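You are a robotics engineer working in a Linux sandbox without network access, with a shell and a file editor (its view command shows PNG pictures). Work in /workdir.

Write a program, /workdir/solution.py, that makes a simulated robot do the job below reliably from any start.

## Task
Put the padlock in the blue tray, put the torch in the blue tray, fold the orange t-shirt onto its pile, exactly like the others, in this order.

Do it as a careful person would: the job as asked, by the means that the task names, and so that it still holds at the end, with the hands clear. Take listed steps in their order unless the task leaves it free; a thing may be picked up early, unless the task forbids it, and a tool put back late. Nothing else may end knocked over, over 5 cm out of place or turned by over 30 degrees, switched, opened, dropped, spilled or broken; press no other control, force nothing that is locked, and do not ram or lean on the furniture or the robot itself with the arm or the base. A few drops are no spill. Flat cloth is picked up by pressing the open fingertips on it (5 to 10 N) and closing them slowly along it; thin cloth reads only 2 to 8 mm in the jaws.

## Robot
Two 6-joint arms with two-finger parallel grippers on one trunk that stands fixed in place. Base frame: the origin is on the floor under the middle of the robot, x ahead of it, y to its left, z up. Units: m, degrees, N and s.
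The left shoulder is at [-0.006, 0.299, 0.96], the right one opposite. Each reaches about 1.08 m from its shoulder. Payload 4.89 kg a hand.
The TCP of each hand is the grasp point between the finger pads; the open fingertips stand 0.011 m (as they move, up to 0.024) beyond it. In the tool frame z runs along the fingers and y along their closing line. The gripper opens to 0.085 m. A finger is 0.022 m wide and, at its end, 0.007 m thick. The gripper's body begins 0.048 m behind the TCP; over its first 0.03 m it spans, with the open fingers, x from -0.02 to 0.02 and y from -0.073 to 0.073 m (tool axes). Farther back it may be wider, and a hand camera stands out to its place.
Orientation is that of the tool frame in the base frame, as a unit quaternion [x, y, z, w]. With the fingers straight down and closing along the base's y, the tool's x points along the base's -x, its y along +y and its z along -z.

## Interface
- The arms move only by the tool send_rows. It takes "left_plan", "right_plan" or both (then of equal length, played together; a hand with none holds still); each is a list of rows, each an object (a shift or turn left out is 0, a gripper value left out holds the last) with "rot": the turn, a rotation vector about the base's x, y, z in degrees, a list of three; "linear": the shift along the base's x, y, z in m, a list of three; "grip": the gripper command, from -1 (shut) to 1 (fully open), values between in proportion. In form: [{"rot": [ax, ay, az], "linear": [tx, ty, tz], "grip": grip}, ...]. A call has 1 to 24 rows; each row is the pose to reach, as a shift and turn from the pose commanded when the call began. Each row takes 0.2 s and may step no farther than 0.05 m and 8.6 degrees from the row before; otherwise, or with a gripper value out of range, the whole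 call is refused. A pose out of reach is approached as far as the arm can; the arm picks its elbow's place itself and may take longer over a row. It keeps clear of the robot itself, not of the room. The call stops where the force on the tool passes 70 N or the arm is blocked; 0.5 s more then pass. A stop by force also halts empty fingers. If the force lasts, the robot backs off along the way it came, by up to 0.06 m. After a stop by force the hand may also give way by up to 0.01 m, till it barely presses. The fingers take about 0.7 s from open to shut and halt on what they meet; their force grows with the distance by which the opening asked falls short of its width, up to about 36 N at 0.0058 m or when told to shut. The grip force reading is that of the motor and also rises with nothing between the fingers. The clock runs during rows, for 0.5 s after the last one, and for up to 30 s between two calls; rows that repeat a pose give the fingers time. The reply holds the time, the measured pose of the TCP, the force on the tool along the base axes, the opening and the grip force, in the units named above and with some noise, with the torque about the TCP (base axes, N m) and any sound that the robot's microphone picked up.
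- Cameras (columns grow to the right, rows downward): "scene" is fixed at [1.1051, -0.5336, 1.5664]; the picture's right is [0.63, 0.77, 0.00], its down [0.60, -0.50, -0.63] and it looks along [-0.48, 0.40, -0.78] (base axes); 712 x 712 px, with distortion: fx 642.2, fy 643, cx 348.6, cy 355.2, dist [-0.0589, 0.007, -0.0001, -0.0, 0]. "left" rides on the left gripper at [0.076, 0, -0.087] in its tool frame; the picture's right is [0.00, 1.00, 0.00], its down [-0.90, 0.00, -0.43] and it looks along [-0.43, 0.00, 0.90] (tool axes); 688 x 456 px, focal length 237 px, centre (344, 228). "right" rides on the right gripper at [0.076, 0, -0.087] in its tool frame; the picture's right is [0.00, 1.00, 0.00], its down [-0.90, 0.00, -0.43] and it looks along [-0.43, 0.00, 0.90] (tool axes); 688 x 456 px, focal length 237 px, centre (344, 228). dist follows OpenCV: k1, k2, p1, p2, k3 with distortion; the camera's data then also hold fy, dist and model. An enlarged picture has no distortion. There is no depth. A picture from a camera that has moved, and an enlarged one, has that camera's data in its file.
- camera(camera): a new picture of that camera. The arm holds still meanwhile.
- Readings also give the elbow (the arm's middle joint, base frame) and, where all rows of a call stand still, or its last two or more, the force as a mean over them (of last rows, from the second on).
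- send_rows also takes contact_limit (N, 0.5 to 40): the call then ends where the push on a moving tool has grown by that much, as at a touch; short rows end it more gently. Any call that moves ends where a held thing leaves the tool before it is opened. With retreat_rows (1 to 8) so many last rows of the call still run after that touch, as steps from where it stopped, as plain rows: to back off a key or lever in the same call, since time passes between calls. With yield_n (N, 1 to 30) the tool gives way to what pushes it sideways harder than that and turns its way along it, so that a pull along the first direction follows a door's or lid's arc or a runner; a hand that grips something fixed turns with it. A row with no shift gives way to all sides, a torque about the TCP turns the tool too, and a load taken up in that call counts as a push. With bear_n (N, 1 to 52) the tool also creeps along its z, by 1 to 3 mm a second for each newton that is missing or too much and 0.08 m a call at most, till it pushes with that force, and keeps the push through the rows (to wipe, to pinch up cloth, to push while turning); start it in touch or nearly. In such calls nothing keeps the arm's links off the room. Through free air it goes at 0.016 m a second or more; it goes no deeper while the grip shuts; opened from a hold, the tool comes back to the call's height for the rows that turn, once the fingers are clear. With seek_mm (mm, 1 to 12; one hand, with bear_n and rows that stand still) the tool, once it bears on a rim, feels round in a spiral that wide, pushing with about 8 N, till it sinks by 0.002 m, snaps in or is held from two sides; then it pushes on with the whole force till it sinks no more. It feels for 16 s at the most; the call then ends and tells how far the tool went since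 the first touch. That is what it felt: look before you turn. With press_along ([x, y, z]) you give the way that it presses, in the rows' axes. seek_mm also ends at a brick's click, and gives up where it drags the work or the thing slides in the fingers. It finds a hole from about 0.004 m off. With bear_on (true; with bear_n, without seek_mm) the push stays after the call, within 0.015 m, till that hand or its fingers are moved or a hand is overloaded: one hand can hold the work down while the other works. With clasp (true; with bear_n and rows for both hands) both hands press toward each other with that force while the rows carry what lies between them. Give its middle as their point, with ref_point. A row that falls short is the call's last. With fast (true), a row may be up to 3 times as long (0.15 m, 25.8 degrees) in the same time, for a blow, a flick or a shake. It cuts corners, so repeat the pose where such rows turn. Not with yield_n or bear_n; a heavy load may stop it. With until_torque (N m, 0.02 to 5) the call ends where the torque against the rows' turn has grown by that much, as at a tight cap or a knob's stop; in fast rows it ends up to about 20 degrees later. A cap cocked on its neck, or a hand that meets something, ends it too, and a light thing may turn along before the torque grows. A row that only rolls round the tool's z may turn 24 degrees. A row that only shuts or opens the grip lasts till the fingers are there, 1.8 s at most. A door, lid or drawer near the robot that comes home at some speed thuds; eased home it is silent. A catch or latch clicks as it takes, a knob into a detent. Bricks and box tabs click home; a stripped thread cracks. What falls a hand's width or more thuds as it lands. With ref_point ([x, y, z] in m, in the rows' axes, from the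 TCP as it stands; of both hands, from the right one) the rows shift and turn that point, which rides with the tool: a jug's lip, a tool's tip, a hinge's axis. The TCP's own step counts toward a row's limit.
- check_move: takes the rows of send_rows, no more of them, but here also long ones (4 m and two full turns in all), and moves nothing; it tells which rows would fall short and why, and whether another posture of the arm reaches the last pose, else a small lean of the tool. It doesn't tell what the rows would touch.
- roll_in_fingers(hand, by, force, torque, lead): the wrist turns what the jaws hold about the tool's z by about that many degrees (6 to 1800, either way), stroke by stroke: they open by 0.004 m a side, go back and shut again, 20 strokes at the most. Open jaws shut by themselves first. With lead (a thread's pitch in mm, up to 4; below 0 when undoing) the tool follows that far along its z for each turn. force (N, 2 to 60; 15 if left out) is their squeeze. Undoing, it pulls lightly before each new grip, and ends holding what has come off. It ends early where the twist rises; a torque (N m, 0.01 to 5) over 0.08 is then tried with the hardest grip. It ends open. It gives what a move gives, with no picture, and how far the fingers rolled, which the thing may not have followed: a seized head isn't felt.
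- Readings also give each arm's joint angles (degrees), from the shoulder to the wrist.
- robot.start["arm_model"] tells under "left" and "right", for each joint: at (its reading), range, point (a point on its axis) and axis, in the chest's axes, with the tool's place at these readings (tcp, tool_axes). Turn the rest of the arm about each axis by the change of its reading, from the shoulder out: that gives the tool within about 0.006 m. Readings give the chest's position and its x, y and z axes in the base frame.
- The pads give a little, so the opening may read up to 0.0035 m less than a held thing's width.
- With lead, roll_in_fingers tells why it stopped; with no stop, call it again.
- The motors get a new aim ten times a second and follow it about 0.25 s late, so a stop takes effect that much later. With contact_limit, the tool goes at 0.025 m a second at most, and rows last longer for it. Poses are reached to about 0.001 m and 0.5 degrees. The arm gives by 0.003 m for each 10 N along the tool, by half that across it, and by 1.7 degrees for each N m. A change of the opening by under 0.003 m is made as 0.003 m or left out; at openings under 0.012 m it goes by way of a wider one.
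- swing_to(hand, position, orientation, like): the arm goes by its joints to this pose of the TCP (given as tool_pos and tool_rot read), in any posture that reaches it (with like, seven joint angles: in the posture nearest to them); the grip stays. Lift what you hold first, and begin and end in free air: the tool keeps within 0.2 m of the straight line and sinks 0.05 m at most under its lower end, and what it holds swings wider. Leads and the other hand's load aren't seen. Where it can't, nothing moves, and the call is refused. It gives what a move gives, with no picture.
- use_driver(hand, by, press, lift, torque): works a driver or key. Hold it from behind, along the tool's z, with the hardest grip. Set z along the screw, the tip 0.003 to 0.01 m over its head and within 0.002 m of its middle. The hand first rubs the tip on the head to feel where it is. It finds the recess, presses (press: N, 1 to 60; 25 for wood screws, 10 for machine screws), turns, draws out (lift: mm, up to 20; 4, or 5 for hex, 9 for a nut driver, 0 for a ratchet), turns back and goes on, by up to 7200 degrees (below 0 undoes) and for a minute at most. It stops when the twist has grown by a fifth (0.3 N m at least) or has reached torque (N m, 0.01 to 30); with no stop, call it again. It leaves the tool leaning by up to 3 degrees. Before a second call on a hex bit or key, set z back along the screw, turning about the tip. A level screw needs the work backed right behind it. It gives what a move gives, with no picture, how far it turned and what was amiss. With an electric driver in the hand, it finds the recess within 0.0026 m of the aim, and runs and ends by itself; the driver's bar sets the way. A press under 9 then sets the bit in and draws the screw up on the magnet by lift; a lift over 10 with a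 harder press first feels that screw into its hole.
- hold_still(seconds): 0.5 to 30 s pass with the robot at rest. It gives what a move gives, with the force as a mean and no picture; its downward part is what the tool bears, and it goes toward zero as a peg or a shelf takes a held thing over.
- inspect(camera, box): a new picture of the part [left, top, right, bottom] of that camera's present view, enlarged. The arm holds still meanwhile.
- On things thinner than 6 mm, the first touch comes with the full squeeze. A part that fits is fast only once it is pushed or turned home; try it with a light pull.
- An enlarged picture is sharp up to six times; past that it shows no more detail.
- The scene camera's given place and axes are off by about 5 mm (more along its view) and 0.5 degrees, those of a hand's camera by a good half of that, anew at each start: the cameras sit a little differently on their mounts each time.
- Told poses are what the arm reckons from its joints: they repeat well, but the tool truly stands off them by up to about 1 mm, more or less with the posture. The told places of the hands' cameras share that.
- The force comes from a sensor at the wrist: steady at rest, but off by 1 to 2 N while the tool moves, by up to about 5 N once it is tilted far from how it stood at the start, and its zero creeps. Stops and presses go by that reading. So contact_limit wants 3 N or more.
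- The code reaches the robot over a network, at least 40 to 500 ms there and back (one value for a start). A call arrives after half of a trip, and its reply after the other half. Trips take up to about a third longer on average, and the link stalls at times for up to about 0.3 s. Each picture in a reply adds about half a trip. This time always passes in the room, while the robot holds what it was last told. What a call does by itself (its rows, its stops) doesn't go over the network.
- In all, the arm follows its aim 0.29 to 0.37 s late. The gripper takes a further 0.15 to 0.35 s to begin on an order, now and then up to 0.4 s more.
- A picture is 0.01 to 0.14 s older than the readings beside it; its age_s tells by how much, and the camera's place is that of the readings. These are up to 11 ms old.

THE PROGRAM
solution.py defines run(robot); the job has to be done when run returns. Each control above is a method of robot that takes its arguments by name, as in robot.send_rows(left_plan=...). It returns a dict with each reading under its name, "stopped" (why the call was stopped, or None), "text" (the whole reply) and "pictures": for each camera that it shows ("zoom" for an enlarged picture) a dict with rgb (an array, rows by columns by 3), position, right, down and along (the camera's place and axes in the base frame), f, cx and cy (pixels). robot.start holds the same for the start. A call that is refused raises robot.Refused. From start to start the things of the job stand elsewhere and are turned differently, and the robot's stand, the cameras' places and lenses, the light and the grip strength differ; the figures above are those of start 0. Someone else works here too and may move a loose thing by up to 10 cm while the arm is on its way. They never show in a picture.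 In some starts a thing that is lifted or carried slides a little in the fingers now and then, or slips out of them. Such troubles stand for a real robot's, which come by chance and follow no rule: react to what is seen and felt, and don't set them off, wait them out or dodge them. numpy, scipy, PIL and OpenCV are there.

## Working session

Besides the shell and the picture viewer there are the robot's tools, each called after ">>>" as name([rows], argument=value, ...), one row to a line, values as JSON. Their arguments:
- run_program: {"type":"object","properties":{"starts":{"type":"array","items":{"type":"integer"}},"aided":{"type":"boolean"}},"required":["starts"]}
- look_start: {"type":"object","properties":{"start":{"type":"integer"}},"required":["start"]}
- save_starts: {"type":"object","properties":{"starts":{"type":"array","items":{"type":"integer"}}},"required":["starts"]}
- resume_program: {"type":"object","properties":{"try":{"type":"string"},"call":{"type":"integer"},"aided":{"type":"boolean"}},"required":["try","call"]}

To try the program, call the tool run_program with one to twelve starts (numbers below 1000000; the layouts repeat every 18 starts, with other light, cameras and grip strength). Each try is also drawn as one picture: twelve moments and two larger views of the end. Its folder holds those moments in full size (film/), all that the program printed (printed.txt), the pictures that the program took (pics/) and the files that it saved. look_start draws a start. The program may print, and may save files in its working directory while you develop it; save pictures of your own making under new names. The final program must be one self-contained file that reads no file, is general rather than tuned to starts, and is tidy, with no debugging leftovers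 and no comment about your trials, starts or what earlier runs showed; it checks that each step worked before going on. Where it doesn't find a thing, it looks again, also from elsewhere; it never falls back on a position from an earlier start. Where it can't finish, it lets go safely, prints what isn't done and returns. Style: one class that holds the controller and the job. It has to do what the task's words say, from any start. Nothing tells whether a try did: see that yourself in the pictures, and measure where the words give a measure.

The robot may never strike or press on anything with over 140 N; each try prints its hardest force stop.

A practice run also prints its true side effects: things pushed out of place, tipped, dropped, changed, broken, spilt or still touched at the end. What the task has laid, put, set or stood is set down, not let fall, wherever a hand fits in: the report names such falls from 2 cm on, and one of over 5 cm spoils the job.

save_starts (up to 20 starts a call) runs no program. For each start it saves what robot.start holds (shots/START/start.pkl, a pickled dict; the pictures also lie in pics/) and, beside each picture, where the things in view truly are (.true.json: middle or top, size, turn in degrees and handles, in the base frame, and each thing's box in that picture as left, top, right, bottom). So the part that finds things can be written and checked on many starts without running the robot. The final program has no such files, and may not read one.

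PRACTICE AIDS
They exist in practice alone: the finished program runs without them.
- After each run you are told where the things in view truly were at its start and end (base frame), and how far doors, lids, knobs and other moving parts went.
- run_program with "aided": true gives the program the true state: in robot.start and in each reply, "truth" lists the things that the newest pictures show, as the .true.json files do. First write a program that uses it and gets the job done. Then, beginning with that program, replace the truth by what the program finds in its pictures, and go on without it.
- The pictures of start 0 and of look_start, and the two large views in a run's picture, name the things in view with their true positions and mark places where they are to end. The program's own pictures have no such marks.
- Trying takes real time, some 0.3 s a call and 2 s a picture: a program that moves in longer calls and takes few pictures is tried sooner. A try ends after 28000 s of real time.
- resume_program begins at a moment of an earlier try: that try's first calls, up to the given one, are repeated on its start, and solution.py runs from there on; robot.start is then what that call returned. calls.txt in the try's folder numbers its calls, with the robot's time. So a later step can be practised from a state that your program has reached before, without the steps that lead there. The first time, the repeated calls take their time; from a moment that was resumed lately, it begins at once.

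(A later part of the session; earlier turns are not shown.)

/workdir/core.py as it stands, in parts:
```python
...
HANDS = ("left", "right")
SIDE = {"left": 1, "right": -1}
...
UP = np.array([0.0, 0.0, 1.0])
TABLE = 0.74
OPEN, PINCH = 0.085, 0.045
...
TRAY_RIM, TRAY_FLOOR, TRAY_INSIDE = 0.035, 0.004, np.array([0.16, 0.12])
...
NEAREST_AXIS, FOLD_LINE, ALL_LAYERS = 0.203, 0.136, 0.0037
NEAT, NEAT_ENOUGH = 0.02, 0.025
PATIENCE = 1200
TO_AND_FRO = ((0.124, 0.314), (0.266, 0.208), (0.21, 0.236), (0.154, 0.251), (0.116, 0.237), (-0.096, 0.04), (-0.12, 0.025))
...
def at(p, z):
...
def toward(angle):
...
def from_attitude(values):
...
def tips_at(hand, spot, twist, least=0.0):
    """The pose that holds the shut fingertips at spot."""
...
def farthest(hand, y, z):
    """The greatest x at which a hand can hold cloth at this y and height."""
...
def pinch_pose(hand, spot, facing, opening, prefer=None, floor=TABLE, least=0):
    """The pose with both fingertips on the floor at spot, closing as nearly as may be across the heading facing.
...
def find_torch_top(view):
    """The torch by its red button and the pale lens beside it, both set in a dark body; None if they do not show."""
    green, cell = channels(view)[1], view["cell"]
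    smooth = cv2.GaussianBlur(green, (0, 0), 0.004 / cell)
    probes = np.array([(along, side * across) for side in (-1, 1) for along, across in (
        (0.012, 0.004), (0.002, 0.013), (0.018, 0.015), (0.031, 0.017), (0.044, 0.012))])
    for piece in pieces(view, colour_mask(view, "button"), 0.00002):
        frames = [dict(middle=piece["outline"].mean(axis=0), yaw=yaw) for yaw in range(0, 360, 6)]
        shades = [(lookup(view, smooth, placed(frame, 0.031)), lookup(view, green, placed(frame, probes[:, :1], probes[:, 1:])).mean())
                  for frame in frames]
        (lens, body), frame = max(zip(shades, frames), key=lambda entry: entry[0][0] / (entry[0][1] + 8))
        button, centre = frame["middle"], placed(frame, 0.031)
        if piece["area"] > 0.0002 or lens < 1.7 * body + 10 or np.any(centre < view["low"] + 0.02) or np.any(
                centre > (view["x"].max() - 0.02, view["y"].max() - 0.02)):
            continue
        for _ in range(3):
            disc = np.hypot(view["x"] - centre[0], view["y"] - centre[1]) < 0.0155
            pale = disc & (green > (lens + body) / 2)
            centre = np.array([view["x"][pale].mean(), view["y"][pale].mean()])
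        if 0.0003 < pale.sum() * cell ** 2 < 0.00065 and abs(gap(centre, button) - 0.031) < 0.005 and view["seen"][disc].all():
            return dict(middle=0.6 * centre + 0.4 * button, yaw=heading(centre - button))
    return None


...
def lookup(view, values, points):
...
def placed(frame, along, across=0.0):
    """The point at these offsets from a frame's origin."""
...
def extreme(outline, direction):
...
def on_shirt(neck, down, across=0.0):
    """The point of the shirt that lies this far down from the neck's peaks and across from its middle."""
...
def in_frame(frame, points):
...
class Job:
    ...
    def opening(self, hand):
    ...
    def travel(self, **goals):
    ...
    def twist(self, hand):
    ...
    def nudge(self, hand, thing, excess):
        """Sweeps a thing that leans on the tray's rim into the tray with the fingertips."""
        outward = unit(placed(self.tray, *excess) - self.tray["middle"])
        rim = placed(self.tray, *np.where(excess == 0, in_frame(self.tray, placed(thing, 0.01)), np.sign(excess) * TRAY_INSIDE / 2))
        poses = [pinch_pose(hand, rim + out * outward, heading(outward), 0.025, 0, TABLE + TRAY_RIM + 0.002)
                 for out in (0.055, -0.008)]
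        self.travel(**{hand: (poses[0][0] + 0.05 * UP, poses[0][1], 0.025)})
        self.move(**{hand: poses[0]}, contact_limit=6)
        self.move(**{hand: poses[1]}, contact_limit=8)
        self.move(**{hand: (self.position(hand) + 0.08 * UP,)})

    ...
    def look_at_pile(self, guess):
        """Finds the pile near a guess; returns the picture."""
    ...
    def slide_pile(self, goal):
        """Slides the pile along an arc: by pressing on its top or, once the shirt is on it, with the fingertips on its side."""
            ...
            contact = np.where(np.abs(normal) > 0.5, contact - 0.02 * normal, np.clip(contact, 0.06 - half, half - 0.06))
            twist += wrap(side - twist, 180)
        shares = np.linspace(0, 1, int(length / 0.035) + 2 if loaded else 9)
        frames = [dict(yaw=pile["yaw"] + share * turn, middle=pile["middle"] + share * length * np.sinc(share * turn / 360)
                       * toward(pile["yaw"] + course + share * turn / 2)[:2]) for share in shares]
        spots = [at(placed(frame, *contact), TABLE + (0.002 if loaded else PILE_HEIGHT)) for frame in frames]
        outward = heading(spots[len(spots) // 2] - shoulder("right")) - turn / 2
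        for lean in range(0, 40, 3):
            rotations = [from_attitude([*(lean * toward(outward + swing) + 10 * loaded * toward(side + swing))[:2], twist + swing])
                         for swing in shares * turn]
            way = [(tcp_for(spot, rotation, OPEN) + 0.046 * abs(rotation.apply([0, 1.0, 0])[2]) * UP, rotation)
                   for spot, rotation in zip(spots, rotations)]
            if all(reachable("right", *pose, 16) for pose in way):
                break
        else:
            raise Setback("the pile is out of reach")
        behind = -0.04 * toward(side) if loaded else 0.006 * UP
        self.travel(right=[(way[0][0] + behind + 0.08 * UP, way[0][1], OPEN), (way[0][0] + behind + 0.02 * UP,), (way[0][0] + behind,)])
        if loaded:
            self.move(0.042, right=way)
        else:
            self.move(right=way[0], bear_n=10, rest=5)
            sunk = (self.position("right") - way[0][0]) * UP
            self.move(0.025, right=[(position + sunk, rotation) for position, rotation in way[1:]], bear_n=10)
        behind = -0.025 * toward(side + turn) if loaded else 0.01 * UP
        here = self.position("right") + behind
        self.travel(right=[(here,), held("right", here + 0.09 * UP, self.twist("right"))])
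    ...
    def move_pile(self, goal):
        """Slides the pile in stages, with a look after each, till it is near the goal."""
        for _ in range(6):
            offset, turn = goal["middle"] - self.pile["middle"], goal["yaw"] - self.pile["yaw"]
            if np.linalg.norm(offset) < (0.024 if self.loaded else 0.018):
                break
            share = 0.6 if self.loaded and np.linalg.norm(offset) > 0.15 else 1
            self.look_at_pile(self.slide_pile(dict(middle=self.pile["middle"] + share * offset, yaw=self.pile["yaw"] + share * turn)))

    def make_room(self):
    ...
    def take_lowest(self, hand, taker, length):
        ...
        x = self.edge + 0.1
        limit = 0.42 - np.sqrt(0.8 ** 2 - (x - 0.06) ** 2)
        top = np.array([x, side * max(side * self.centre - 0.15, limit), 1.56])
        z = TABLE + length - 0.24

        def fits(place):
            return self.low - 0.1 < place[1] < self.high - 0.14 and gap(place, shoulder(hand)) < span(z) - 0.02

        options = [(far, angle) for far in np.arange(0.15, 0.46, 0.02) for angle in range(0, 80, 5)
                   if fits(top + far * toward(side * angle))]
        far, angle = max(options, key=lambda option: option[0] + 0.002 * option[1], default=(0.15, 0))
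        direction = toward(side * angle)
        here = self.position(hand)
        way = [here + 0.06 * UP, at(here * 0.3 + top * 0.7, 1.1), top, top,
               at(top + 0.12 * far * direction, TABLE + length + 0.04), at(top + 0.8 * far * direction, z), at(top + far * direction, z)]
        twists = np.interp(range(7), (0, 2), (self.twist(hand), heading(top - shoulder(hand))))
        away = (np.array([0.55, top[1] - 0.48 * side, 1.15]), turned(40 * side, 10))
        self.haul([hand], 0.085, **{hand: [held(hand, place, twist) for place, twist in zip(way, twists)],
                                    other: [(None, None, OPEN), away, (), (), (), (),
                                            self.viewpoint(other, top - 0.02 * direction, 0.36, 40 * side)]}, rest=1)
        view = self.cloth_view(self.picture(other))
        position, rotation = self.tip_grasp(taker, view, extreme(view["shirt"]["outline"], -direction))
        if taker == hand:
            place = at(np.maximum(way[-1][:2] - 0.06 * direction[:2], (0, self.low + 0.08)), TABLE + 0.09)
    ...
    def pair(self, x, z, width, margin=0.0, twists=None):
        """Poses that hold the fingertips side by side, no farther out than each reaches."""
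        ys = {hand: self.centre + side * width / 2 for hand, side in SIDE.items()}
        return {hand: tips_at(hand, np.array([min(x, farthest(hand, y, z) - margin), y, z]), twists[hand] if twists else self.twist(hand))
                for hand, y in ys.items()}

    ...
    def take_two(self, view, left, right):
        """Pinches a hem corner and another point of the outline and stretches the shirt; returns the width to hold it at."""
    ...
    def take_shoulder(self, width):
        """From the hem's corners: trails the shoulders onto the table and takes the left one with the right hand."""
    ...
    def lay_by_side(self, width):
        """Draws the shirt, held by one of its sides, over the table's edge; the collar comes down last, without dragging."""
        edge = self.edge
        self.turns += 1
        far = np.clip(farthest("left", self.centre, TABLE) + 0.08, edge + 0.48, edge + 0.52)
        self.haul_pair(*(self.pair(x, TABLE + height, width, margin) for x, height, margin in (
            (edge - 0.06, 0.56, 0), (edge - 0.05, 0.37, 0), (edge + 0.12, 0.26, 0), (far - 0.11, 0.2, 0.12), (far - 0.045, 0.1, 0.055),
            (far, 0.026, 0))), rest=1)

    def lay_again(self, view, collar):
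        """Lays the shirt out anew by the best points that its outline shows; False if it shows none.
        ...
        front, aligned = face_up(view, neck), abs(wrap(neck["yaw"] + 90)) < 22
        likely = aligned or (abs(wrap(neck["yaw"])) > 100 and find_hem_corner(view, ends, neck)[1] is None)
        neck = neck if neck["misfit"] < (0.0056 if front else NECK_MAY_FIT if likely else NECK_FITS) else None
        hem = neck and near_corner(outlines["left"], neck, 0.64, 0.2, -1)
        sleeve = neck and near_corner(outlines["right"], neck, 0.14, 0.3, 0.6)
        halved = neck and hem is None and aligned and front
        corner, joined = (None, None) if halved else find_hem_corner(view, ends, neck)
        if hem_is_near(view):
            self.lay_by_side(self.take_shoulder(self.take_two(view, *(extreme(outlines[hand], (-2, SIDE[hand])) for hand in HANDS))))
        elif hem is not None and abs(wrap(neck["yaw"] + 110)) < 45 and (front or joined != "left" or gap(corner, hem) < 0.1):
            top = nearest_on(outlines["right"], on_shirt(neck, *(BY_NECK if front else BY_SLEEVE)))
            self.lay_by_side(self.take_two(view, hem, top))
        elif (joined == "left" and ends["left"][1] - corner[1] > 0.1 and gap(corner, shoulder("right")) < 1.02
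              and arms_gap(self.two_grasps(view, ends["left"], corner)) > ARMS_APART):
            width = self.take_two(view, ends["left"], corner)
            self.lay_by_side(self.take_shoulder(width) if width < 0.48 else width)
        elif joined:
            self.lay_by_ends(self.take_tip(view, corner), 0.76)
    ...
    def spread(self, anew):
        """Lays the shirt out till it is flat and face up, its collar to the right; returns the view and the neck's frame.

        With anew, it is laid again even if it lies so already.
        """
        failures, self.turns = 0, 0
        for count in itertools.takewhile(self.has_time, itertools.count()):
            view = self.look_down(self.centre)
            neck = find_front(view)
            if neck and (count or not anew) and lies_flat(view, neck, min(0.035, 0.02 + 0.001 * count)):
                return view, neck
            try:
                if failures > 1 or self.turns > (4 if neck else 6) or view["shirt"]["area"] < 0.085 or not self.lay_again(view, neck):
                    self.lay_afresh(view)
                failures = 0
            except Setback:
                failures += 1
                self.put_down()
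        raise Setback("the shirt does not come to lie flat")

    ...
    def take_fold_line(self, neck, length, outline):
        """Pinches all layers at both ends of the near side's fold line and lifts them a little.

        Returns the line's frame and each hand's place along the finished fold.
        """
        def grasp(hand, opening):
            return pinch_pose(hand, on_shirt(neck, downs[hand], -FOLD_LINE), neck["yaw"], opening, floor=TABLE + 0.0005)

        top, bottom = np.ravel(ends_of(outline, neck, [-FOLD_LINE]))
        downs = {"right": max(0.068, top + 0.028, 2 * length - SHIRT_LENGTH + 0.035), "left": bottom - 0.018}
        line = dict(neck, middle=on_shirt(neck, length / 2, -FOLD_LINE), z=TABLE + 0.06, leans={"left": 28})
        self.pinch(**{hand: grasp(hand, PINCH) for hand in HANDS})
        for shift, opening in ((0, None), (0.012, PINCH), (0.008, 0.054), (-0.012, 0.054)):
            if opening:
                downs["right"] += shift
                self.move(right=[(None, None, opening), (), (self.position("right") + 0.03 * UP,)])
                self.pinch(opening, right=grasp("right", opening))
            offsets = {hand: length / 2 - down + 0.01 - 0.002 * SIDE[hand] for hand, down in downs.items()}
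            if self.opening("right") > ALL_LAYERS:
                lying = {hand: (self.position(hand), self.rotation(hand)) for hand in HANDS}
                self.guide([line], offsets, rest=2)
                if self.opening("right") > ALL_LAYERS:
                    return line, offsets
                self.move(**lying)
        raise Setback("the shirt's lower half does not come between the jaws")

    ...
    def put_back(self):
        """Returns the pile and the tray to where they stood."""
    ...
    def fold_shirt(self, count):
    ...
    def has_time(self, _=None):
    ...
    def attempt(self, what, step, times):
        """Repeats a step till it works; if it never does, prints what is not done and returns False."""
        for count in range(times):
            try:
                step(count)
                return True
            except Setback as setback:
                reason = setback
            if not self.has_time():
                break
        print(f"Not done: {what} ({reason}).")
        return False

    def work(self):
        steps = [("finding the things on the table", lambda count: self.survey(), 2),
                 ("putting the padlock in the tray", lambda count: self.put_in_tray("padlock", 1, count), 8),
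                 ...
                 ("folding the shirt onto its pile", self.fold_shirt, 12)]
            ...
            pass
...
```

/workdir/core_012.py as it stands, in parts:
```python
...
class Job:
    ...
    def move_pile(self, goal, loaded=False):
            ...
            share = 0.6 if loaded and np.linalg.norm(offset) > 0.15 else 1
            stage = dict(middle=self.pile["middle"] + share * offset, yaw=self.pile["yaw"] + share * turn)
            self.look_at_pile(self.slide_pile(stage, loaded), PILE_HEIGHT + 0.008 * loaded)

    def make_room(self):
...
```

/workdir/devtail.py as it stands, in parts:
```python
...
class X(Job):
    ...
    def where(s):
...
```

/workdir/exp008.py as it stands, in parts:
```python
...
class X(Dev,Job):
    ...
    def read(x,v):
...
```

```bash
cd /workdir && python3 - <<'E'
s=open('core.py').read()
def rep(a,b):
    global s
    assert s.count(a)==1,(s.count(a),a)
    s=s.replace(a,b)
rep('PATIENCE = 1200','PATIENCE = 1400')
rep('''        Returns the line's frame and each hand's place along the finished fold.
        """
        def grasp(hand, opening):
            return pinch_pose(hand, on_shirt(neck, downs[hand], -FOLD_LINE), neck["yaw"], opening, floor=TABLE + 0.0005)
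''','''        A pinch that is repeated is set farther out, as the one before has drawn the collar toward it.
        Returns the line's frame and each hand's place along the finished fold.
        """
        def grasp(hand, opening, out=0.0):
            spot = on_shirt(neck, downs[hand], -FOLD_LINE - out)
            return pinch_pose(hand, spot, neck["yaw"], opening, floor=TABLE + 0.0005)
''')
rep('right=grasp("right", opening))','right=grasp("right", opening, 0.012))')
rep('''        shades = [(lookup(view, smooth, placed(frame, 0.031)), lookup(view, green, placed(frame, probes[:, :1], probes[:, 1:])).mean())
                  for frame in frames]''','''        shades = [(lookup(view, smooth, placed(frame, 0.031)),
                   lookup(view, green, placed(frame, probes[:, :1], probes[:, 1:])).mean()) for frame in frames]''')
rep('''        rim = placed(self.tray, *np.where(excess == 0, in_frame(self.tray, placed(thing, 0.01)), np.sign(excess) * TRAY_INSIDE / 2))
''','''        abreast = in_frame(self.tray, placed(thing, 0.01))
        rim = placed(self.tray, *np.where(excess == 0, abreast, np.sign(excess) * TRAY_INSIDE / 2))
''')
rep('''            rotations = [from_attitude([*(lean * toward(outward + swing) + 10 * loaded * toward(side + swing))[:2], twist + swing])
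                         for swing in shares * turn]''','''            rotations = [from_attitude([*(lean * toward(outward + swing) + 10 * loaded * toward(side + swing))[:2],
                                        twist + swing]) for swing in shares * turn]''')
rep('''        self.travel(right=[(way[0][0] + behind + 0.08 * UP, way[0][1], OPEN), (way[0][0] + behind + 0.02 * UP,), (way[0][0] + behind,)])
''','''        start = way[0][0] + behind
        self.travel(right=[(start + 0.08 * UP, way[0][1], OPEN), (start + 0.02 * UP,), (start,)])
''')
rep('''            self.look_at_pile(self.slide_pile(dict(middle=self.pile["middle"] + share * offset, yaw=self.pile["yaw"] + share * turn)))
''','''            stage = dict(middle=self.pile["middle"] + share * offset, yaw=self.pile["yaw"] + share * turn)
            self.look_at_pile(self.slide_pile(stage))
''')
rep('''        return {hand: tips_at(hand, np.array([min(x, farthest(hand, y, z) - margin), y, z]), twists[hand] if twists else self.twist(hand))
                for hand, y in ys.items()}''','''        return {hand: tips_at(hand, np.array([min(x, farthest(hand, y, z) - margin), y, z]),
                              twists[hand] if twists else self.twist(hand)) for hand, y in ys.items()}''') if '''        return {hand: tips_at(hand, np.array([min(x, farthest''' in s else None
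rep('''            (edge - 0.06, 0.56, 0), (edge - 0.05, 0.37, 0), (edge + 0.12, 0.26, 0), (far - 0.11, 0.2, 0.12), (far - 0.045, 0.1, 0.055),
            (far, 0.026, 0))), rest=1)''','''            (edge - 0.06, 0.56, 0), (edge - 0.05, 0.37, 0), (edge + 0.12, 0.26, 0),
            (far - 0.11, 0.2, 0.12), (far - 0.045, 0.1, 0.055), (far, 0.026, 0))), rest=1)''')
rep('''            self.lay_by_side(self.take_shoulder(self.take_two(view, *(extreme(outlines[hand], (-2, SIDE[hand])) for hand in HANDS))))
''','''            left, right = (extreme(outlines[hand], (-2, side)) for hand, side in SIDE.items())
            self.lay_by_side(self.take_shoulder(self.take_two(view, left, right)))
''')
rep('''                if failures > 1 or self.turns > (4 if neck else 6) or view["shirt"]["area"] < 0.085 or not self.lay_again(view, neck):
''','''                stuck = failures > 1 or self.turns > (4 if neck else 6)
                if stuck or view["shirt"]["area"] < 0.085 or not self.lay_again(view, neck):
''')
rep('''        options = [(far, angle) for far in np.arange(0.15, 0.46, 0.02)''','''        options = [(far, angle) for far in np.arange(0.15, 0.46, 0.02)''')
rep('''        way = [here + 0.06 * UP, at(here * 0.3 + top * 0.7, 1.1), top, top,
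               at(top + 0.12 * far * direction, TABLE + length + 0.04), at(top + 0.8 * far * direction, z), at(top + far * direction, z)]''',
'''        way = [here + 0.06 * UP, at(here * 0.3 + top * 0.7, 1.1), top, top,
               at(top + 0.12 * far * direction, TABLE + length + 0.04),
               at(top + 0.8 * far * direction, z), at(top + far * direction, z)]''')
open('core.py','w').write(s)
print([ (i+1,len(l)) for i,l in enumerate(s.split('\n')) if len(l)>130])
E
diff core_022.py core.py | wc -l; python3 -c "import core"; cat dry.py | head -50; (time python3 dry.py 2 0 3 14 2>&1 | tail -20)
```

```text
[]
71
"""dry.py MODE [layout]: MODE = sequence of views after the heap: N,H (diagonals), n,h (mirrored), T (face down)"""
import sys; sys.path.insert(0,'/workdir')
import os,time; os.chdir('/tmp')
from fake import *
import core, traceback
HALF=[(0,.025),(.042,.019),(.076,0),(.089,.016),(.208,.058),(.358,.168),(.285,.303),(.235,.283),(.235,.675)]
SH=np.array(HALF+[(-u,v) for u,v in HALF[:0:-1]])
def render(x,*polys,lim=None):
    low=np.array((x.edge-.1,x.low-.3)); X,Y=np.meshgrid(np.arange(low[0],x.edge+.7,.0025),np.arange(low[1],x.high+.2,.0025),indexing='ij')
    m=np.zeros(X.shape,np.uint8)
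    for poly in polys: cv2.fillPoly(m,[np.rint((np.array(poly)-low)/.0025)[:,::-1].astype(np.int32)],1)
    m=m>0; v=dict(low=low,cell=.0025,x=X,y=Y,seen=X>x.edge); m&=v['seen']
    if lim: m&=lim(X,Y)
    v['known']=shrunk(v['seen'],4); v['shirt']=pieces(v,m,.004)[0]; return v
def diagonal(x,A,mirror):
    B=np.array((-.225,.665)); A=np.array(A); d=unit(B-A); q=SH-(A+B)/2; a,b=q@d,q@(-d[1],d[0]); a=a*(-1 if mirror else 1)
    return render(x,*[np.column_stack([x.last+sg*b,x.centre+a]) for sg in(1,-1)],lim=lambda X,Y:X<x.last+.01)
G={}
core.find_collar=lambda p,g,r,z: dict(g,contrast=.005 if G['v'] in 'THh' else .03)
core.find_front=lambda v: dict(find_neck(v,-90),contrast=.03) if G['v']=='F' else None
class Y(Job):
    def picture(s,c): return None
    def look_closely(s,h,f,r,z): s.travel(**{h:s.viewpoint(h,r['middle'],z)}); return r
    def look_at_pile(s,g): s.travel(right=s.viewpoint('right',g['middle'],.46,g['yaw']+90),rest=1); s.pile=dict(s.pile,**g)
    def fold_error(s): s.look_at_pile(s.pile); return 0
    def working_place(s,l):
        s.wp=super().working_place(l); return s.wp
    def lay_on_pile(s,*a): s.at=s.pile; super().lay_on_pile(*a)
    def fold_in_half(s,*a): s.g=super().fold_in_half(*a); s.w=gap(s.tips('left'),s.tips('right')); return s.g
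    def put_down(s):
        e=sys.exc_info()[1]
        if e: print('   SB',e,[q.name for q in traceback.extract_tb(e.__traceback__)])
        super().put_down()
    def cloth_view(s,*a,**k):
        st=[f.name for f in traceback.extract_stack()]; e,c=s.edge,s.centre
        if 'take_lowest' in st:
            h=[h for h in HANDS if s.opening(h)<.02][0]; p=s.position(h)[:2]; t=np.array([e+.08,c-.17*SIDE[h]]); return render(s,[t,p+(.05,0),p-(.05,0)])
        ts=lambda ax,y:np.column_stack([ax+SH[:,0],y+SH[:,1]])
        if 'take_shoulder' in st: return render(s,np.column_stack([e+.09+SH[:,1],c+SH[:,0]]),lim=lambda X,Y:X<e+.45)
        if 'measure_half' in st: ax,y=s.g['middle']; return render(s,ts(ax,y-.025),lim=lambda X,Y:Y<y+.325)
        if 'look_down' in st: G['v']=G['q'].pop(0) if G['q'] else 'F'
        v=G['v']
        if v=='0': m=np.array([e+.3,s.low+.3]); return render(s,m+[(.1,.1),(.1,-.1),(-.1,-.1),(-.1,.1)])
        if v in 'Nn': return diagonal(s,(.34,.17),v=='n')
        if v in 'Hh':
            sg=1 if v=='H' else -1; f=s.last; return render(s,[(f,c+sg*.36),(f-.37,c+sg*.11),(f-.2,c-sg*.2),(f-.26,c-sg*.22),(f-.26,c-sg*.36),(f,c-sg*.36)])
        return render(s,ts(s.last-(.14 if v=='T' else .26),c-.35),lim=lambda X,Y:X<s.last+.02)
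    def look_down(s,*a):
        s.last=((s.tips('left')+s.tips('right'))/2)[0]; return super().look_down(*a)
    def move(s,*a,**k):
0 e0.60 c-0.26 t 198 w0.31 ax0.20 (0.79, -0.51, -50) (0.79, -0.51, -46) {}
3 e0.45 c-0.01 t 184 w0.43 ax0.26 (0.66, -0.36, -10) (0.66, -0.36, -10) {('lay_on_pile', 'clear'): ((0.026), [0.49, -0.37, 1.3], [0.76, -0.44, 1.31])}
14 e0.60 c0.08 t 183 w0.38 ax0.20 (0.78, -0.25, 0) (0.78, -0.25, 0) {}
real	0m2.242s
user	0m2.095s
sys	0m0.313s
```

```bash
cd /workdir && python3 - <<'E'
s=open('core.py').read()
a=s[s.index('            except Setback as setback:\n                reason = setback'):s.index('    def work(self):')]
b='''            except Setback as setback:
                if count + 1 == times or not self.has_time():
                    print(f"Not done: {what} ({setback}).")
                    return False
                print(f"Starting over with {what}: {setback}.")

'''
s=s.replace(a,b); open('core.py','w').write(s)
E
sed -n '/def fold_shirt/,$p' core.py; sed -n '/def take_fold_line/,/def lay_on_pile/p' core.py; sed -n 50,80p dry.py; grep -n "width" fake.py
```

```text
    def fold_shirt(self, count):
        if count:
            self.put_down()
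        if self.loaded:
            self.clear_pile()
        self.make_room()
        self.fold_onto_pile(count % 3 == 2)
        if self.fold_error() > (NEAT if self.now["time_s"] < PATIENCE / 2 else NEAT_ENOUGH):
            raise Setback("the shirt does not lie neatly on its pile")

    def has_time(self, _=None):
        return self.now["time_s"] < PATIENCE

    def attempt(self, what, step, times):
        """Repeats a step till it works; if it never does, prints what is not done and returns False."""
        for count in range(times):
            try:
                step(count)
                return True
            except Setback as setback:
                if count + 1 == times or not self.has_time():
                    print(f"Not done: {what} ({setback}).")
                    return False
                print(f"Starting over with {what}: {setback}.")

    def work(self):
        steps = [("finding the things on the table", lambda count: self.survey(), 2),
                 ("putting the padlock in the tray", lambda count: self.put_in_tray("padlock", 1, count), 8),
                 ("putting the torch in the tray", lambda count: self.put_in_tray("torch", -1, count), 8),
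                 ("folding the shirt onto its pile", self.fold_shirt, 12)]
        while steps and self.attempt(*steps.pop(0)):
            pass
        for what, *_ in steps:
            print(f"Not done: {what}.")
        if self.homes:
            self.attempt("returning the pile and the tray", lambda count: self.put_back(), 3)


def run(robot):
    Job(robot).work()
    def take_fold_line(self, neck, length, outline):
        """Pinches all layers at both ends of the near side's fold line and lifts them a little.

        A pinch that is repeated is set farther out, as the one before has drawn the collar toward it.
        Returns the line's frame and each hand's place along the finished fold.
        """
        def grasp(hand, opening, out=0.0):
            spot = on_shirt(neck, downs[hand], -FOLD_LINE - out)
            return pinch_pose(hand, spot, neck["yaw"], opening, floor=TABLE + 0.0005)

        top, bottom = np.ravel(ends_of(outline, neck, [-FOLD_LINE]))
        downs = {"right": max(0.068, top + 0.028, 2 * length - SHIRT_LENGTH + 0.035), "left": bottom - 0.018}
        line = dict(neck, middle=on_shirt(neck, length / 2, -FOLD_LINE), z=TABLE + 0.06, leans={"left": 28})
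        self.pinch(**{hand: grasp(hand, PINCH) for hand in HANDS})
        for shift, opening in ((0, None), (0.012, PINCH), (0.008, 0.054), (-0.012, 0.054)):
            if opening:
                downs["right"] += shift
                self.move(right=[(None, None, opening), (), (self.position("right") + 0.03 * UP,)])
                self.pinch(opening, right=grasp("right", opening, 0.012))
            offsets = {hand: length / 2 - down + 0.01 - 0.002 * SIDE[hand] for hand, down in downs.items()}
            if self.opening("right") > ALL_LAYERS:
                lying = {hand: (self.position(hand), self.rotation(hand)) for hand in HANDS}
                self.guide([line], offsets, rest=2)
                if self.opening("right") > ALL_LAYERS:
                    return line, offsets
                self.move(**lying)
        raise Setback("the shirt's lower half does not come between the jaws")

    def lay_on_pile(self, line, offsets):
    def move(s,*a,**k):
        if k.get('contact_limit')==3:
            st=[f.name for f in traceback.extract_stack()]; w=.76 if 'lay_by_ends' in st else .44 if 'take_two' in st and G['v'] in 'Hh' else .6
            k={h:(s.position(h)+(0,sd*(w-s.held_width())/2,0),) for h,sd in SIDE.items()}
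        return super().move(*a,**k)
MODE=sys.argv[1]
for no in (sorted(LAY) if len(sys.argv)<3 else map(int,sys.argv[2:])):
    G['q']=list('0'+MODE)
    f=Fake(); f.Refused=KeyError; x=Y(f); x.no=no; setup(x,no); t=f.t; t0=time.process_time(); x.wp=x.at=x.g=x.pile; x.w=0
    try: x.fold_shirt(0); x.put_back()
    except Setback as e: print('SB',e,[q.name for q in traceback.extract_tb(e.__traceback__)][1:])
    W={}
    for w in f.warn:
        k=(w[0],w[1])
        if k not in W or (w[1]=='clear' and w[2]<W[k][0]): W[k]=w[2:]
    r=lambda q:(*q['middle'].round(2).tolist(),round(q['yaw']))
    print(no,'e%.2f c%.2f'%(x.edge,x.centre),'t',round(f.t-t),'w%.2f ax%.2f'%(x.w,x.g['middle'][0]-x.edge),r(x.wp),r(x.at),str(W).replace('np.float64',''))
9:        for h in HANDS: o.update({h+'_tool_pos':s.p[h].tolist(),h+'_tool_rot':s.R[h].as_quat().tolist(),h+'_gripper_width':max(s.w[h],.005),h+'_contact_force':[0,0,0]})
42:    e,ty,pm,py=LAY[no]; x.edge=e; x.tray=dict(middle=np.array([e+.27,ty]),yaw=90.,length=.17,width=.13); x.pile=dict(middle=np.array(pm),yaw=float(py),length=.35,width=.28); x.end=ty+.345
```

```bash
cd /workdir && python3 - <<'E' > /tmp/dry2.py
s=open('dry.py').read()
s=s.replace("    def fold_error(s):","""    def opening(s,h):
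        w=super().opening(h)
        if h=='right' and w<.02 and traceback.extract_stack()[-2].name=='take_fold_line':
            s.k=getattr(s,'k',0)+1
            if s.k in (1,3,4): return .0032
        return w
    def fold_error(s):""").replace("try: x.fold_shirt(0); x.put_back()","try: print(x.attempt('folding',x.fold_shirt,2),x.attempt('back',lambda c:x.put_back(),2),x.k,end=' ')")
print(s)
E
python3 /tmp/dry2.py NT 2>&1 | cut -c1-200; python3 dry.py HT 0 7 16 | cut -c1-200; cp core.py solution.py; cp core.py core_023.py; python3 -c "import solution; print(solution.PATIENCE)"; grep -n "open(\|import " solution.py
```

```text
True True 6 0 e0.60 c-0.26 t 231 w0.31 ax0.20 (0.79, -0.51, -50) (0.79, -0.51, -46) {}
True True 6 1 e0.50 c0.00 t 223 w0.43 ax0.23 (0.68, -0.31, 0) (0.68, -0.31, 0) {}
True True 6 2 e0.50 c-0.06 t 225 w0.43 ax0.23 (0.68, -0.31, 0) (0.68, -0.31, 0) {}
True True 6 3 e0.45 c-0.01 t 217 w0.43 ax0.26 (0.66, -0.36, -10) (0.66, -0.36, -10) {}
True True 6 4 e0.55 c-0.11 t 233 w0.37 ax0.20 (0.76, -0.34, -18) (0.76, -0.34, -18) {}
True True 6 5 e0.45 c-0.01 t 216 w0.43 ax0.26 (0.64, -0.35, -5) (0.64, -0.35, -5) {}
True True 6 6 e0.55 c-0.11 t 221 w0.37 ax0.20 (0.76, -0.34, -18) (0.76, -0.34, -18) {}
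True True 6 7 e0.50 c-0.06 t 225 w0.43 ax0.23 (0.68, -0.31, 0) (0.68, -0.31, 0) {}
True True 6 8 e0.45 c-0.11 t 220 w0.43 ax0.26 (0.64, -0.35, -5) (0.64, -0.35, -5) {}
True True 6 9 e0.55 c0.07 t 219 w0.43 ax0.20 (0.73, -0.28, 0) (0.73, -0.28, 0) {}
True True 6 10 e0.45 c0.00 t 215 w0.43 ax0.26 (0.66, -0.36, -10) (0.66, -0.36, -10) {}
True True 6 12 e0.45 c0.07 t 222 w0.43 ax0.26 (0.64, -0.31, 5) (0.64, -0.31, 5) {}
True True 6 13 e0.45 c-0.11 t 221 w0.43 ax0.26 (0.64, -0.35, -5) (0.64, -0.35, -5) {}
True True 6 14 e0.60 c0.08 t 217 w0.38 ax0.20 (0.78, -0.25, 0) (0.78, -0.25, 0) {}
True True 6 15 e0.60 c0.08 t 209 w0.38 ax0.20 (0.78, -0.25, 0) (0.78, -0.25, 0) {}
True True 6 16 e0.60 c0.08 t 216 w0.38 ax0.20 (0.8, -0.27, -8) (0.8, -0.27, -8) {}
True True 6 17 e0.55 c0.07 t 211 w0.43 ax0.20 (0.73, -0.28, 0) (0.73, -0.28, 0) {}
0 e0.60 c-0.26 t 230 w0.31 ax0.20 (0.79, -0.51, -50) (0.79, -0.51, -46) {}
7 e0.50 c-0.06 t 225 w0.43 ax0.23 (0.68, -0.31, 0) (0.68, -0.31, 0) {}
16 e0.60 c0.08 t 215 w0.38 ax0.20 (0.8, -0.27, -8) (0.8, -0.27, -8) {}
1400
2:import contextlib
3:import itertools
5:import cv2
6:import numpy as np
7:from scipy import ndimage
8:from scipy.spatial.transform import Rotation as Rot
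```

>>> run_program(starts=[288,289,291,292,294,295,297,301,302,303,304,305])

```text
start 288: the program ran to its end; ended at 1474 s after 601 calls; force stops 0; side effects: crew pile was pushed out of place; picture: runs/023_start288/film.png
truly, at the start (base frame, m): padlock middle [0.725, -0.042, 0.749], turned -107.0 degrees; blue tray inside top [0.87, 0.0, 0.744], turned -90.0 degrees; torch middle [0.843, -0.181, 0.754], turned -125.0 degrees; orange t-shirt middle [0.901, -0.423, 0.781], its own corners (two of the hem, then the upper outer ends) [[0.783, -0.343, 0.742], [0.907, -0.405, 0.741], [0.797, -0.472, 0.743], [0.857, -0.328, 0.741]], the middle of its top edge [1.033, -0.471, 0.749], 13% lying open; blue tray middle [0.87, 0.0, 0.757], turned -90.0 degrees
truly, at the end (base frame, m): padlock middle [0.871, 0.033, 0.753], turned -90.0 degrees; blue tray inside top [0.869, -0.001, 0.744], turned -90.0 degrees; torch middle [0.867, -0.035, 0.758], turned -90.0 degrees; orange t-shirt middle [0.793, -0.12, 0.772], its own corners (two of the hem, then the upper outer ends) [[0.646, -0.033, 0.742], [0.785, 0.059, 0.747], [0.833, -0.197, 0.788], [0.782, -0.185, 0.741]], the middle of its top edge [0.923, -0.19, 0.748], 17% lying open
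Starting over with folding the shirt onto its pile: the shirt does not lie neatly on its pile.
Starting over with folding the shirt onto its pile: the shirt does not lie neatly on its pile.
Starting over with folding the shirt onto its pile: the pile is not to be seen.
Starting over with folding the shirt onto its pile: the shirt does not lie neatly on its pile.
Starting over with folding the shirt onto its pile: the shirt does not lie neatly on its pile.
Not done: folding the shirt onto its pile (the shirt does not come to lie flat).

start 289: the program ran to its end; ended at 609 s after 279 calls; force stops 0; side effects: none; picture: runs/023_start289/film.png
truly, at the start (base frame, m): padlock middle [0.566, 0.148, 0.749], turned -159.0 degrees; blue tray inside top [0.77, 0.3, 0.744], turned -90.0 degrees; torch middle [0.607, 0.275, 0.754], turned 115.0 degrees; orange t-shirt middle [0.8, -0.106, 0.781], its own corners (two of the hem, then the upper outer ends) [[0.691, -0.014, 0.742], [0.807, -0.089, 0.741], [0.692, -0.145, 0.743], [0.765, -0.006, 0.741]], the middle of its top edge [0.927, -0.166, 0.749], 13% lying open; blue tray middle [0.77, 0.3, 0.757], turned -90.0 degrees
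truly, at the end (base frame, m): padlock middle [0.769, 0.33, 0.753], turned -90.0 degrees; blue tray inside top [0.77, 0.299, 0.744], turned -90.0 degrees; torch middle [0.77, 0.265, 0.758], turned 90.0 degrees; orange t-shirt middle [0.758, -0.564, 0.791], its own corners (two of the hem, then the upper outer ends) [[0.892, -0.524, 0.781], [0.92, -0.571, 0.781], [0.8, -0.504, 0.789], [0.792, -0.562, 0.78]], the middle of its top edge [0.91, -0.477, 0.784], 28% lying open
Starting over with putting the torch in the tray: the torch has been moved.
Starting over with folding the shirt onto its pile: the shirt does not lie neatly on its pile.

start 291: the program ran to its end; ended at 886 s after 343 calls; force stops 0; side effects: none; picture: runs/023_start291/film.png
truly, at the start (base frame, m): padlock middle [0.617, 0.096, 0.749], turned 162.0 degrees; blue tray inside top [0.72, 0.25, 0.744], turned -90.0 degrees; torch middle [0.599, 0.362, 0.754], turned 121.0 degrees; orange t-shirt middle [0.678, -0.18, 0.781], its own corners (two of the hem, then the upper outer ends) [[0.542, -0.137, 0.742], [0.678, -0.162, 0.741], [0.592, -0.257, 0.743], [0.608, -0.102, 0.741]], the middle of its top edge [0.818, -0.188, 0.749], 13% lying open; blue tray middle [0.72, 0.25, 0.757], turned -90.0 degrees
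truly, at the end (base frame, m): padlock middle [0.717, 0.285, 0.753], turned 90.0 degrees; blue tray inside top [0.718, 0.251, 0.744], turned -90.0 degrees; torch middle [0.718, 0.219, 0.758], turned 90.0 degrees; orange t-shirt middle [0.758, -0.602, 0.791], its own corners (two of the hem, then the upper outer ends) [[0.901, -0.648, 0.781], [0.838, -0.714, 0.797], [0.8, -0.559, 0.789], [0.791, -0.649, 0.78]], the middle of its top edge [0.933, -0.642, 0.781], 28% lying open
Starting over with folding the shirt onto its pile: the shirt does not lie neatly on its pile.
Starting over with folding the shirt onto its pile: the shirt's halves do not lie evenly.

start 292: the program ran to its end; ended at 1140 s after 450 calls; force stops 0; side effects: none; picture: runs/023_start292/film.png
truly, at the start (base frame, m): padlock middle [0.689, 0.217, 0.749], turned -103.0 degrees; blue tray inside top [0.82, 0.15, 0.744], turned -90.0 degrees; torch middle [0.624, 0.13, 0.754], turned 106.0 degrees; orange t-shirt middle [0.863, -0.338, 0.781], its own corners (two of the hem, then the upper outer ends) [[0.737, -0.271, 0.742], [0.866, -0.32, 0.741], [0.765, -0.399, 0.743], [0.808, -0.248, 0.741]], the middle of its top edge [0.999, -0.371, 0.749], 13% lying open
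truly, at the end (base frame, m): padlock middle [0.82, 0.183, 0.753], turned -90.0 degrees; blue tray inside top [0.819, 0.149, 0.744], turned -90.0 degrees; torch middle [0.828, 0.133, 0.758], turned 91.0 degrees; orange t-shirt middle [0.889, -0.721, 0.791], its own corners (two of the hem, then the upper outer ends) [[1.033, -0.643, 0.783], [1.064, -0.734, 0.781], [0.912, -0.676, 0.789], [0.941, -0.724, 0.78]], the middle of its top edge [1.047, -0.659, 0.786], 28% lying open
Starting over with folding the shirt onto its pile: the shirt does not lie neatly on its pile.

start 294: the program ran to its end; ended at 331 s after 155 calls; force stops 0; side effects: none; picture: runs/023_start294/film.png
truly, at the start (base frame, m): padlock middle [0.636, -0.077, 0.749], turned 71.0 degrees; blue tray inside top [0.82, 0.15, 0.744], turned -90.0 degrees; torch middle [0.674, 0.257, 0.754], turned -180.0 degrees; orange t-shirt middle [0.823, -0.354, 0.781], its own corners (two of the hem, then the upper outer ends) [[0.698, -0.285, 0.742], [0.827, -0.336, 0.741], [0.723, -0.413, 0.743], [0.77, -0.263, 0.741]], the middle of its top edge [0.959, -0.39, 0.749], 13% lying open; blue tray middle [0.82, 0.15, 0.757], turned -90.0 degrees
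truly, at the end (base frame, m): padlock middle [0.82, 0.181, 0.753], turned 90.0 degrees; blue tray inside top [0.821, 0.149, 0.744], turned -90.0 degrees; torch middle [0.821, 0.115, 0.758], turned -89.0 degrees; orange t-shirt middle [0.821, -0.789, 0.791], its own corners (two of the hem, then the upper outer ends) [[0.973, -0.776, 0.781], [0.947, -0.895, 0.784], [0.846, -0.754, 0.788], [0.877, -0.838, 0.781]], the middle of its top edge [1.003, -0.809, 0.781], 28% lying open

start 295: the program ran to its end; ended at 766 s after 332 calls; force stops 0; side effects: none; picture: runs/023_start295/film.png
truly, at the start (base frame, m): padlock middle [0.6, 0.162, 0.749], turned 60.0 degrees; blue tray inside top [0.77, 0.2, 0.744], turned -90.0 degrees; torch middle [0.583, 0.282, 0.754], turned -26.0 degrees; orange t-shirt middle [0.807, -0.305, 0.781], its own corners (two of the hem, then the upper outer ends) [[0.682, -0.235, 0.742], [0.811, -0.287, 0.741], [0.707, -0.363, 0.743], [0.754, -0.214, 0.741]], the middle of its top edge [0.942, -0.341, 0.749], 13% lying open; blue tray middle [0.77, 0.2, 0.757], turned -90.0 degrees
truly, at the end (base frame, m): padlock middle [0.768, 0.232, 0.753], turned 89.0 degrees; blue tray inside top [0.769, 0.199, 0.744], turned -90.0 degrees; torch middle [0.77, 0.166, 0.758], turned -91.0 degrees; orange t-shirt middle [0.793, -0.741, 0.792], its own corners (two of the hem, then the upper outer ends) [[0.902, -0.718, 0.78], [0.956, -0.761, 0.781], [0.809, -0.677, 0.789], [0.846, -0.735, 0.78]], the middle of its top edge [0.961, -0.69, 0.782], 27% lying open
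Starting over with folding the shirt onto its pile: the shirt does not lie neatly on its pile.
Starting over with folding the shirt onto its pile: the shirt does not lie neatly on its pile.

start 297: the program ran to its end; ended at 328 s after 167 calls; force stops 0; side effects: none; picture: runs/023_start297/film.png
truly, at the start (base frame, m): padlock middle [0.597, 0.438, 0.749], turned 174.0 degrees; blue tray inside top [0.82, 0.4, 0.744], turned -90.0 degrees; torch middle [0.614, 0.319, 0.754], turned 168.0 degrees; orange t-shirt middle [0.876, -0.068, 0.781], its own corners (two of the hem, then the upper outer ends) [[0.733, -0.074, 0.742], [0.87, -0.051, 0.741], [0.822, -0.17, 0.743], [0.784, -0.018, 0.741]], the middle of its top edge [1.011, -0.028, 0.749], 13% lying open
truly, at the end (base frame, m): padlock middle [0.82, 0.429, 0.753], turned 90.0 degrees; blue tray inside top [0.82, 0.398, 0.744], turned -90.0 degrees; torch middle [0.822, 0.363, 0.758], turned 90.0 degrees; orange t-shirt middle [0.828, -0.375, 0.791], its own corners (two of the hem, then the upper outer ends) [[0.976, -0.315, 0.782], [0.969, -0.441, 0.79], [0.868, -0.313, 0.789], [0.859, -0.402, 0.786]], the middle of its top edge [0.994, -0.311, 0.785], 28% lying open
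Starting over with putting the torch in the tray: the torch slipped out of the jaws.

start 301: the program ran to its end; ended at 339 s after 150 calls; force stops 0; side effects: none; picture: runs/023_start301/film.png
truly, at the start (base frame, m): padlock middle [0.593, 0.296, 0.749], turned 86.0 degrees; blue tray inside top [0.72, 0.15, 0.744], turned -90.0 degrees; torch middle [0.522, 0.027, 0.754], turned 49.0 degrees; orange t-shirt middle [0.791, -0.339, 0.781], its own corners (two of the hem, then the upper outer ends) [[0.673, -0.26, 0.742], [0.797, -0.321, 0.741], [0.688, -0.389, 0.743], [0.746, -0.244, 0.741]], the middle of its top edge [0.924, -0.386, 0.749], 13% lying open; blue tray middle [0.72, 0.15, 0.757], turned -90.0 degrees
truly, at the end (base frame, m): padlock middle [0.719, 0.181, 0.753], turned 90.0 degrees; blue tray inside top [0.719, 0.148, 0.744], turned -90.0 degrees; torch middle [0.719, 0.114, 0.758], turned 90.0 degrees; orange t-shirt middle [0.78, -0.663, 0.792], its own corners (two of the hem, then the upper outer ends) [[0.888, -0.693, 0.781], [0.93, -0.724, 0.781], [0.83, -0.631, 0.796], [0.819, -0.708, 0.78]], the middle of its top edge [0.962, -0.667, 0.784], 28% lying open

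start 302: the program ran to its end; ended at 1174 s after 454 calls; force stops 0; side effects: none; picture: runs/023_start302/film.png
truly, at the start (base frame, m): padlock middle [0.702, 0.565, 0.749], turned 120.0 degrees; blue tray inside top [0.87, 0.4, 0.744], turned -90.0 degrees; torch middle [0.725, 0.459, 0.754], turned -88.0 degrees; orange t-shirt middle [0.916, -0.107, 0.781], its own corners (two of the hem, then the upper outer ends) [[0.803, -0.02, 0.742], [0.923, -0.089, 0.741], [0.81, -0.15, 0.743], [0.877, -0.009, 0.741]], the middle of its top edge [1.045, -0.162, 0.749], 13% lying open
truly, at the end (base frame, m): padlock middle [0.871, 0.431, 0.753], turned 90.0 degrees; blue tray inside top [0.871, 0.399, 0.744], turned -90.0 degrees; torch middle [0.871, 0.366, 0.758], turned -90.0 degrees; orange t-shirt middle [0.948, -0.41, 0.791], its own corners (two of the hem, then the upper outer ends) [[1.102, -0.38, 0.781], [1.095, -0.436, 0.784], [0.974, -0.35, 0.789], [1.001, -0.42, 0.78]], the middle of its top edge [1.119, -0.384, 0.782], 27% lying open
Starting over with folding the shirt onto its pile: the shirt does not lie neatly on its pile.

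start 303: the program ran to its end; ended at 504 s after 224 calls; force stops 0; side effects: none; picture: runs/023_start303/film.png
truly, at the start (base frame, m): padlock middle [0.667, 0.497, 0.749], turned 3.0 degrees; blue tray inside top [0.87, 0.4, 0.744], turned -90.0 degrees; torch middle [0.698, 0.339, 0.754], turned 149.0 degrees; orange t-shirt middle [0.923, -0.108, 0.781], its own corners (two of the hem, then the upper outer ends) [[0.791, -0.054, 0.742], [0.925, -0.09, 0.741], [0.832, -0.178, 0.743], [0.86, -0.024, 0.741]], the middle of its top edge [1.062, -0.128, 0.749], 13% lying open; blue tray middle [0.87, 0.4, 0.757], turned -90.0 degrees
truly, at the end (base frame, m): padlock middle [0.874, 0.431, 0.753], turned -90.0 degrees; blue tray inside top [0.871, 0.398, 0.744], turned -90.0 degrees; torch middle [0.872, 0.364, 0.758], turned 90.0 degrees; orange t-shirt middle [0.832, -0.564, 0.792], its own corners (two of the hem, then the upper outer ends) [[0.982, -0.527, 0.784], [0.966, -0.647, 0.796], [0.871, -0.519, 0.788], [0.875, -0.566, 0.78]], the middle of its top edge [0.999, -0.534, 0.789], 27% lying open
Starting over with folding the shirt onto its pile: the shirt does not lie neatly on its pile.

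start 304: the program ran to its end; ended at 326 s after 147 calls; force stops 0; side effects: none; picture: runs/023_start304/film.png
truly, at the start (base frame, m): padlock middle [0.776, 0.66, 0.749], turned -14.0 degrees; blue tray inside top [0.87, 0.5, 0.744], turned -90.0 degrees; torch middle [0.676, 0.597, 0.754], turned 118.0 degrees; orange t-shirt middle [0.881, 0.082, 0.781], its own corners (two of the hem, then the upper outer ends) [[0.738, 0.086, 0.742], [0.876, 0.1, 0.741], [0.82, -0.016, 0.743], [0.792, 0.138, 0.741]], the middle of its top edge [1.018, 0.113, 0.749], 13% lying open
truly, at the end (base frame, m): padlock middle [0.868, 0.531, 0.753], turned -90.0 degrees; blue tray inside top [0.871, 0.499, 0.744], turned -90.0 degrees; torch middle [0.87, 0.465, 0.758], turned 89.0 degrees; orange t-shirt middle [0.906, -0.389, 0.792], its own corners (two of the hem, then the upper outer ends) [[1.044, -0.421, 0.781], [1.016, -0.429, 0.784], [0.954, -0.346, 0.788], [0.938, -0.422, 0.78]], the middle of its top edge [1.079, -0.391, 0.782], 27% lying open

start 305: the program ran to its end; ended at 302 s after 134 calls; force stops 0; side effects: none; picture: runs/023_start305/film.png
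truly, at the start (base frame, m): padlock middle [0.66, 0.472, 0.749], turned 133.0 degrees; blue tray inside top [0.82, 0.5, 0.744], turned -90.0 degrees; torch middle [0.627, 0.266, 0.754], turned 61.0 degrees; orange t-shirt middle [0.901, 0.072, 0.781], its own corners (two of the hem, then the upper outer ends) [[0.781, 0.15, 0.742], [0.906, 0.09, 0.741], [0.798, 0.02, 0.743], [0.854, 0.166, 0.741]], the middle of its top edge [1.034, 0.027, 0.749], 13% lying open; blue tray middle [0.82, 0.5, 0.757], turned -90.0 degrees
truly, at the end (base frame, m): padlock middle [0.819, 0.538, 0.753], turned 90.0 degrees; blue tray inside top [0.82, 0.502, 0.744], turned -90.0 degrees; torch middle [0.822, 0.471, 0.758], turned 90.0 degrees; orange t-shirt middle [0.865, -0.288, 0.79], its own corners (two of the hem, then the upper outer ends) [[1.01, -0.231, 0.783], [1.021, -0.31, 0.781], [0.895, -0.228, 0.789], [0.919, -0.33, 0.78]], the middle of its top edge [1.041, -0.263, 0.781], 28% lying open
```

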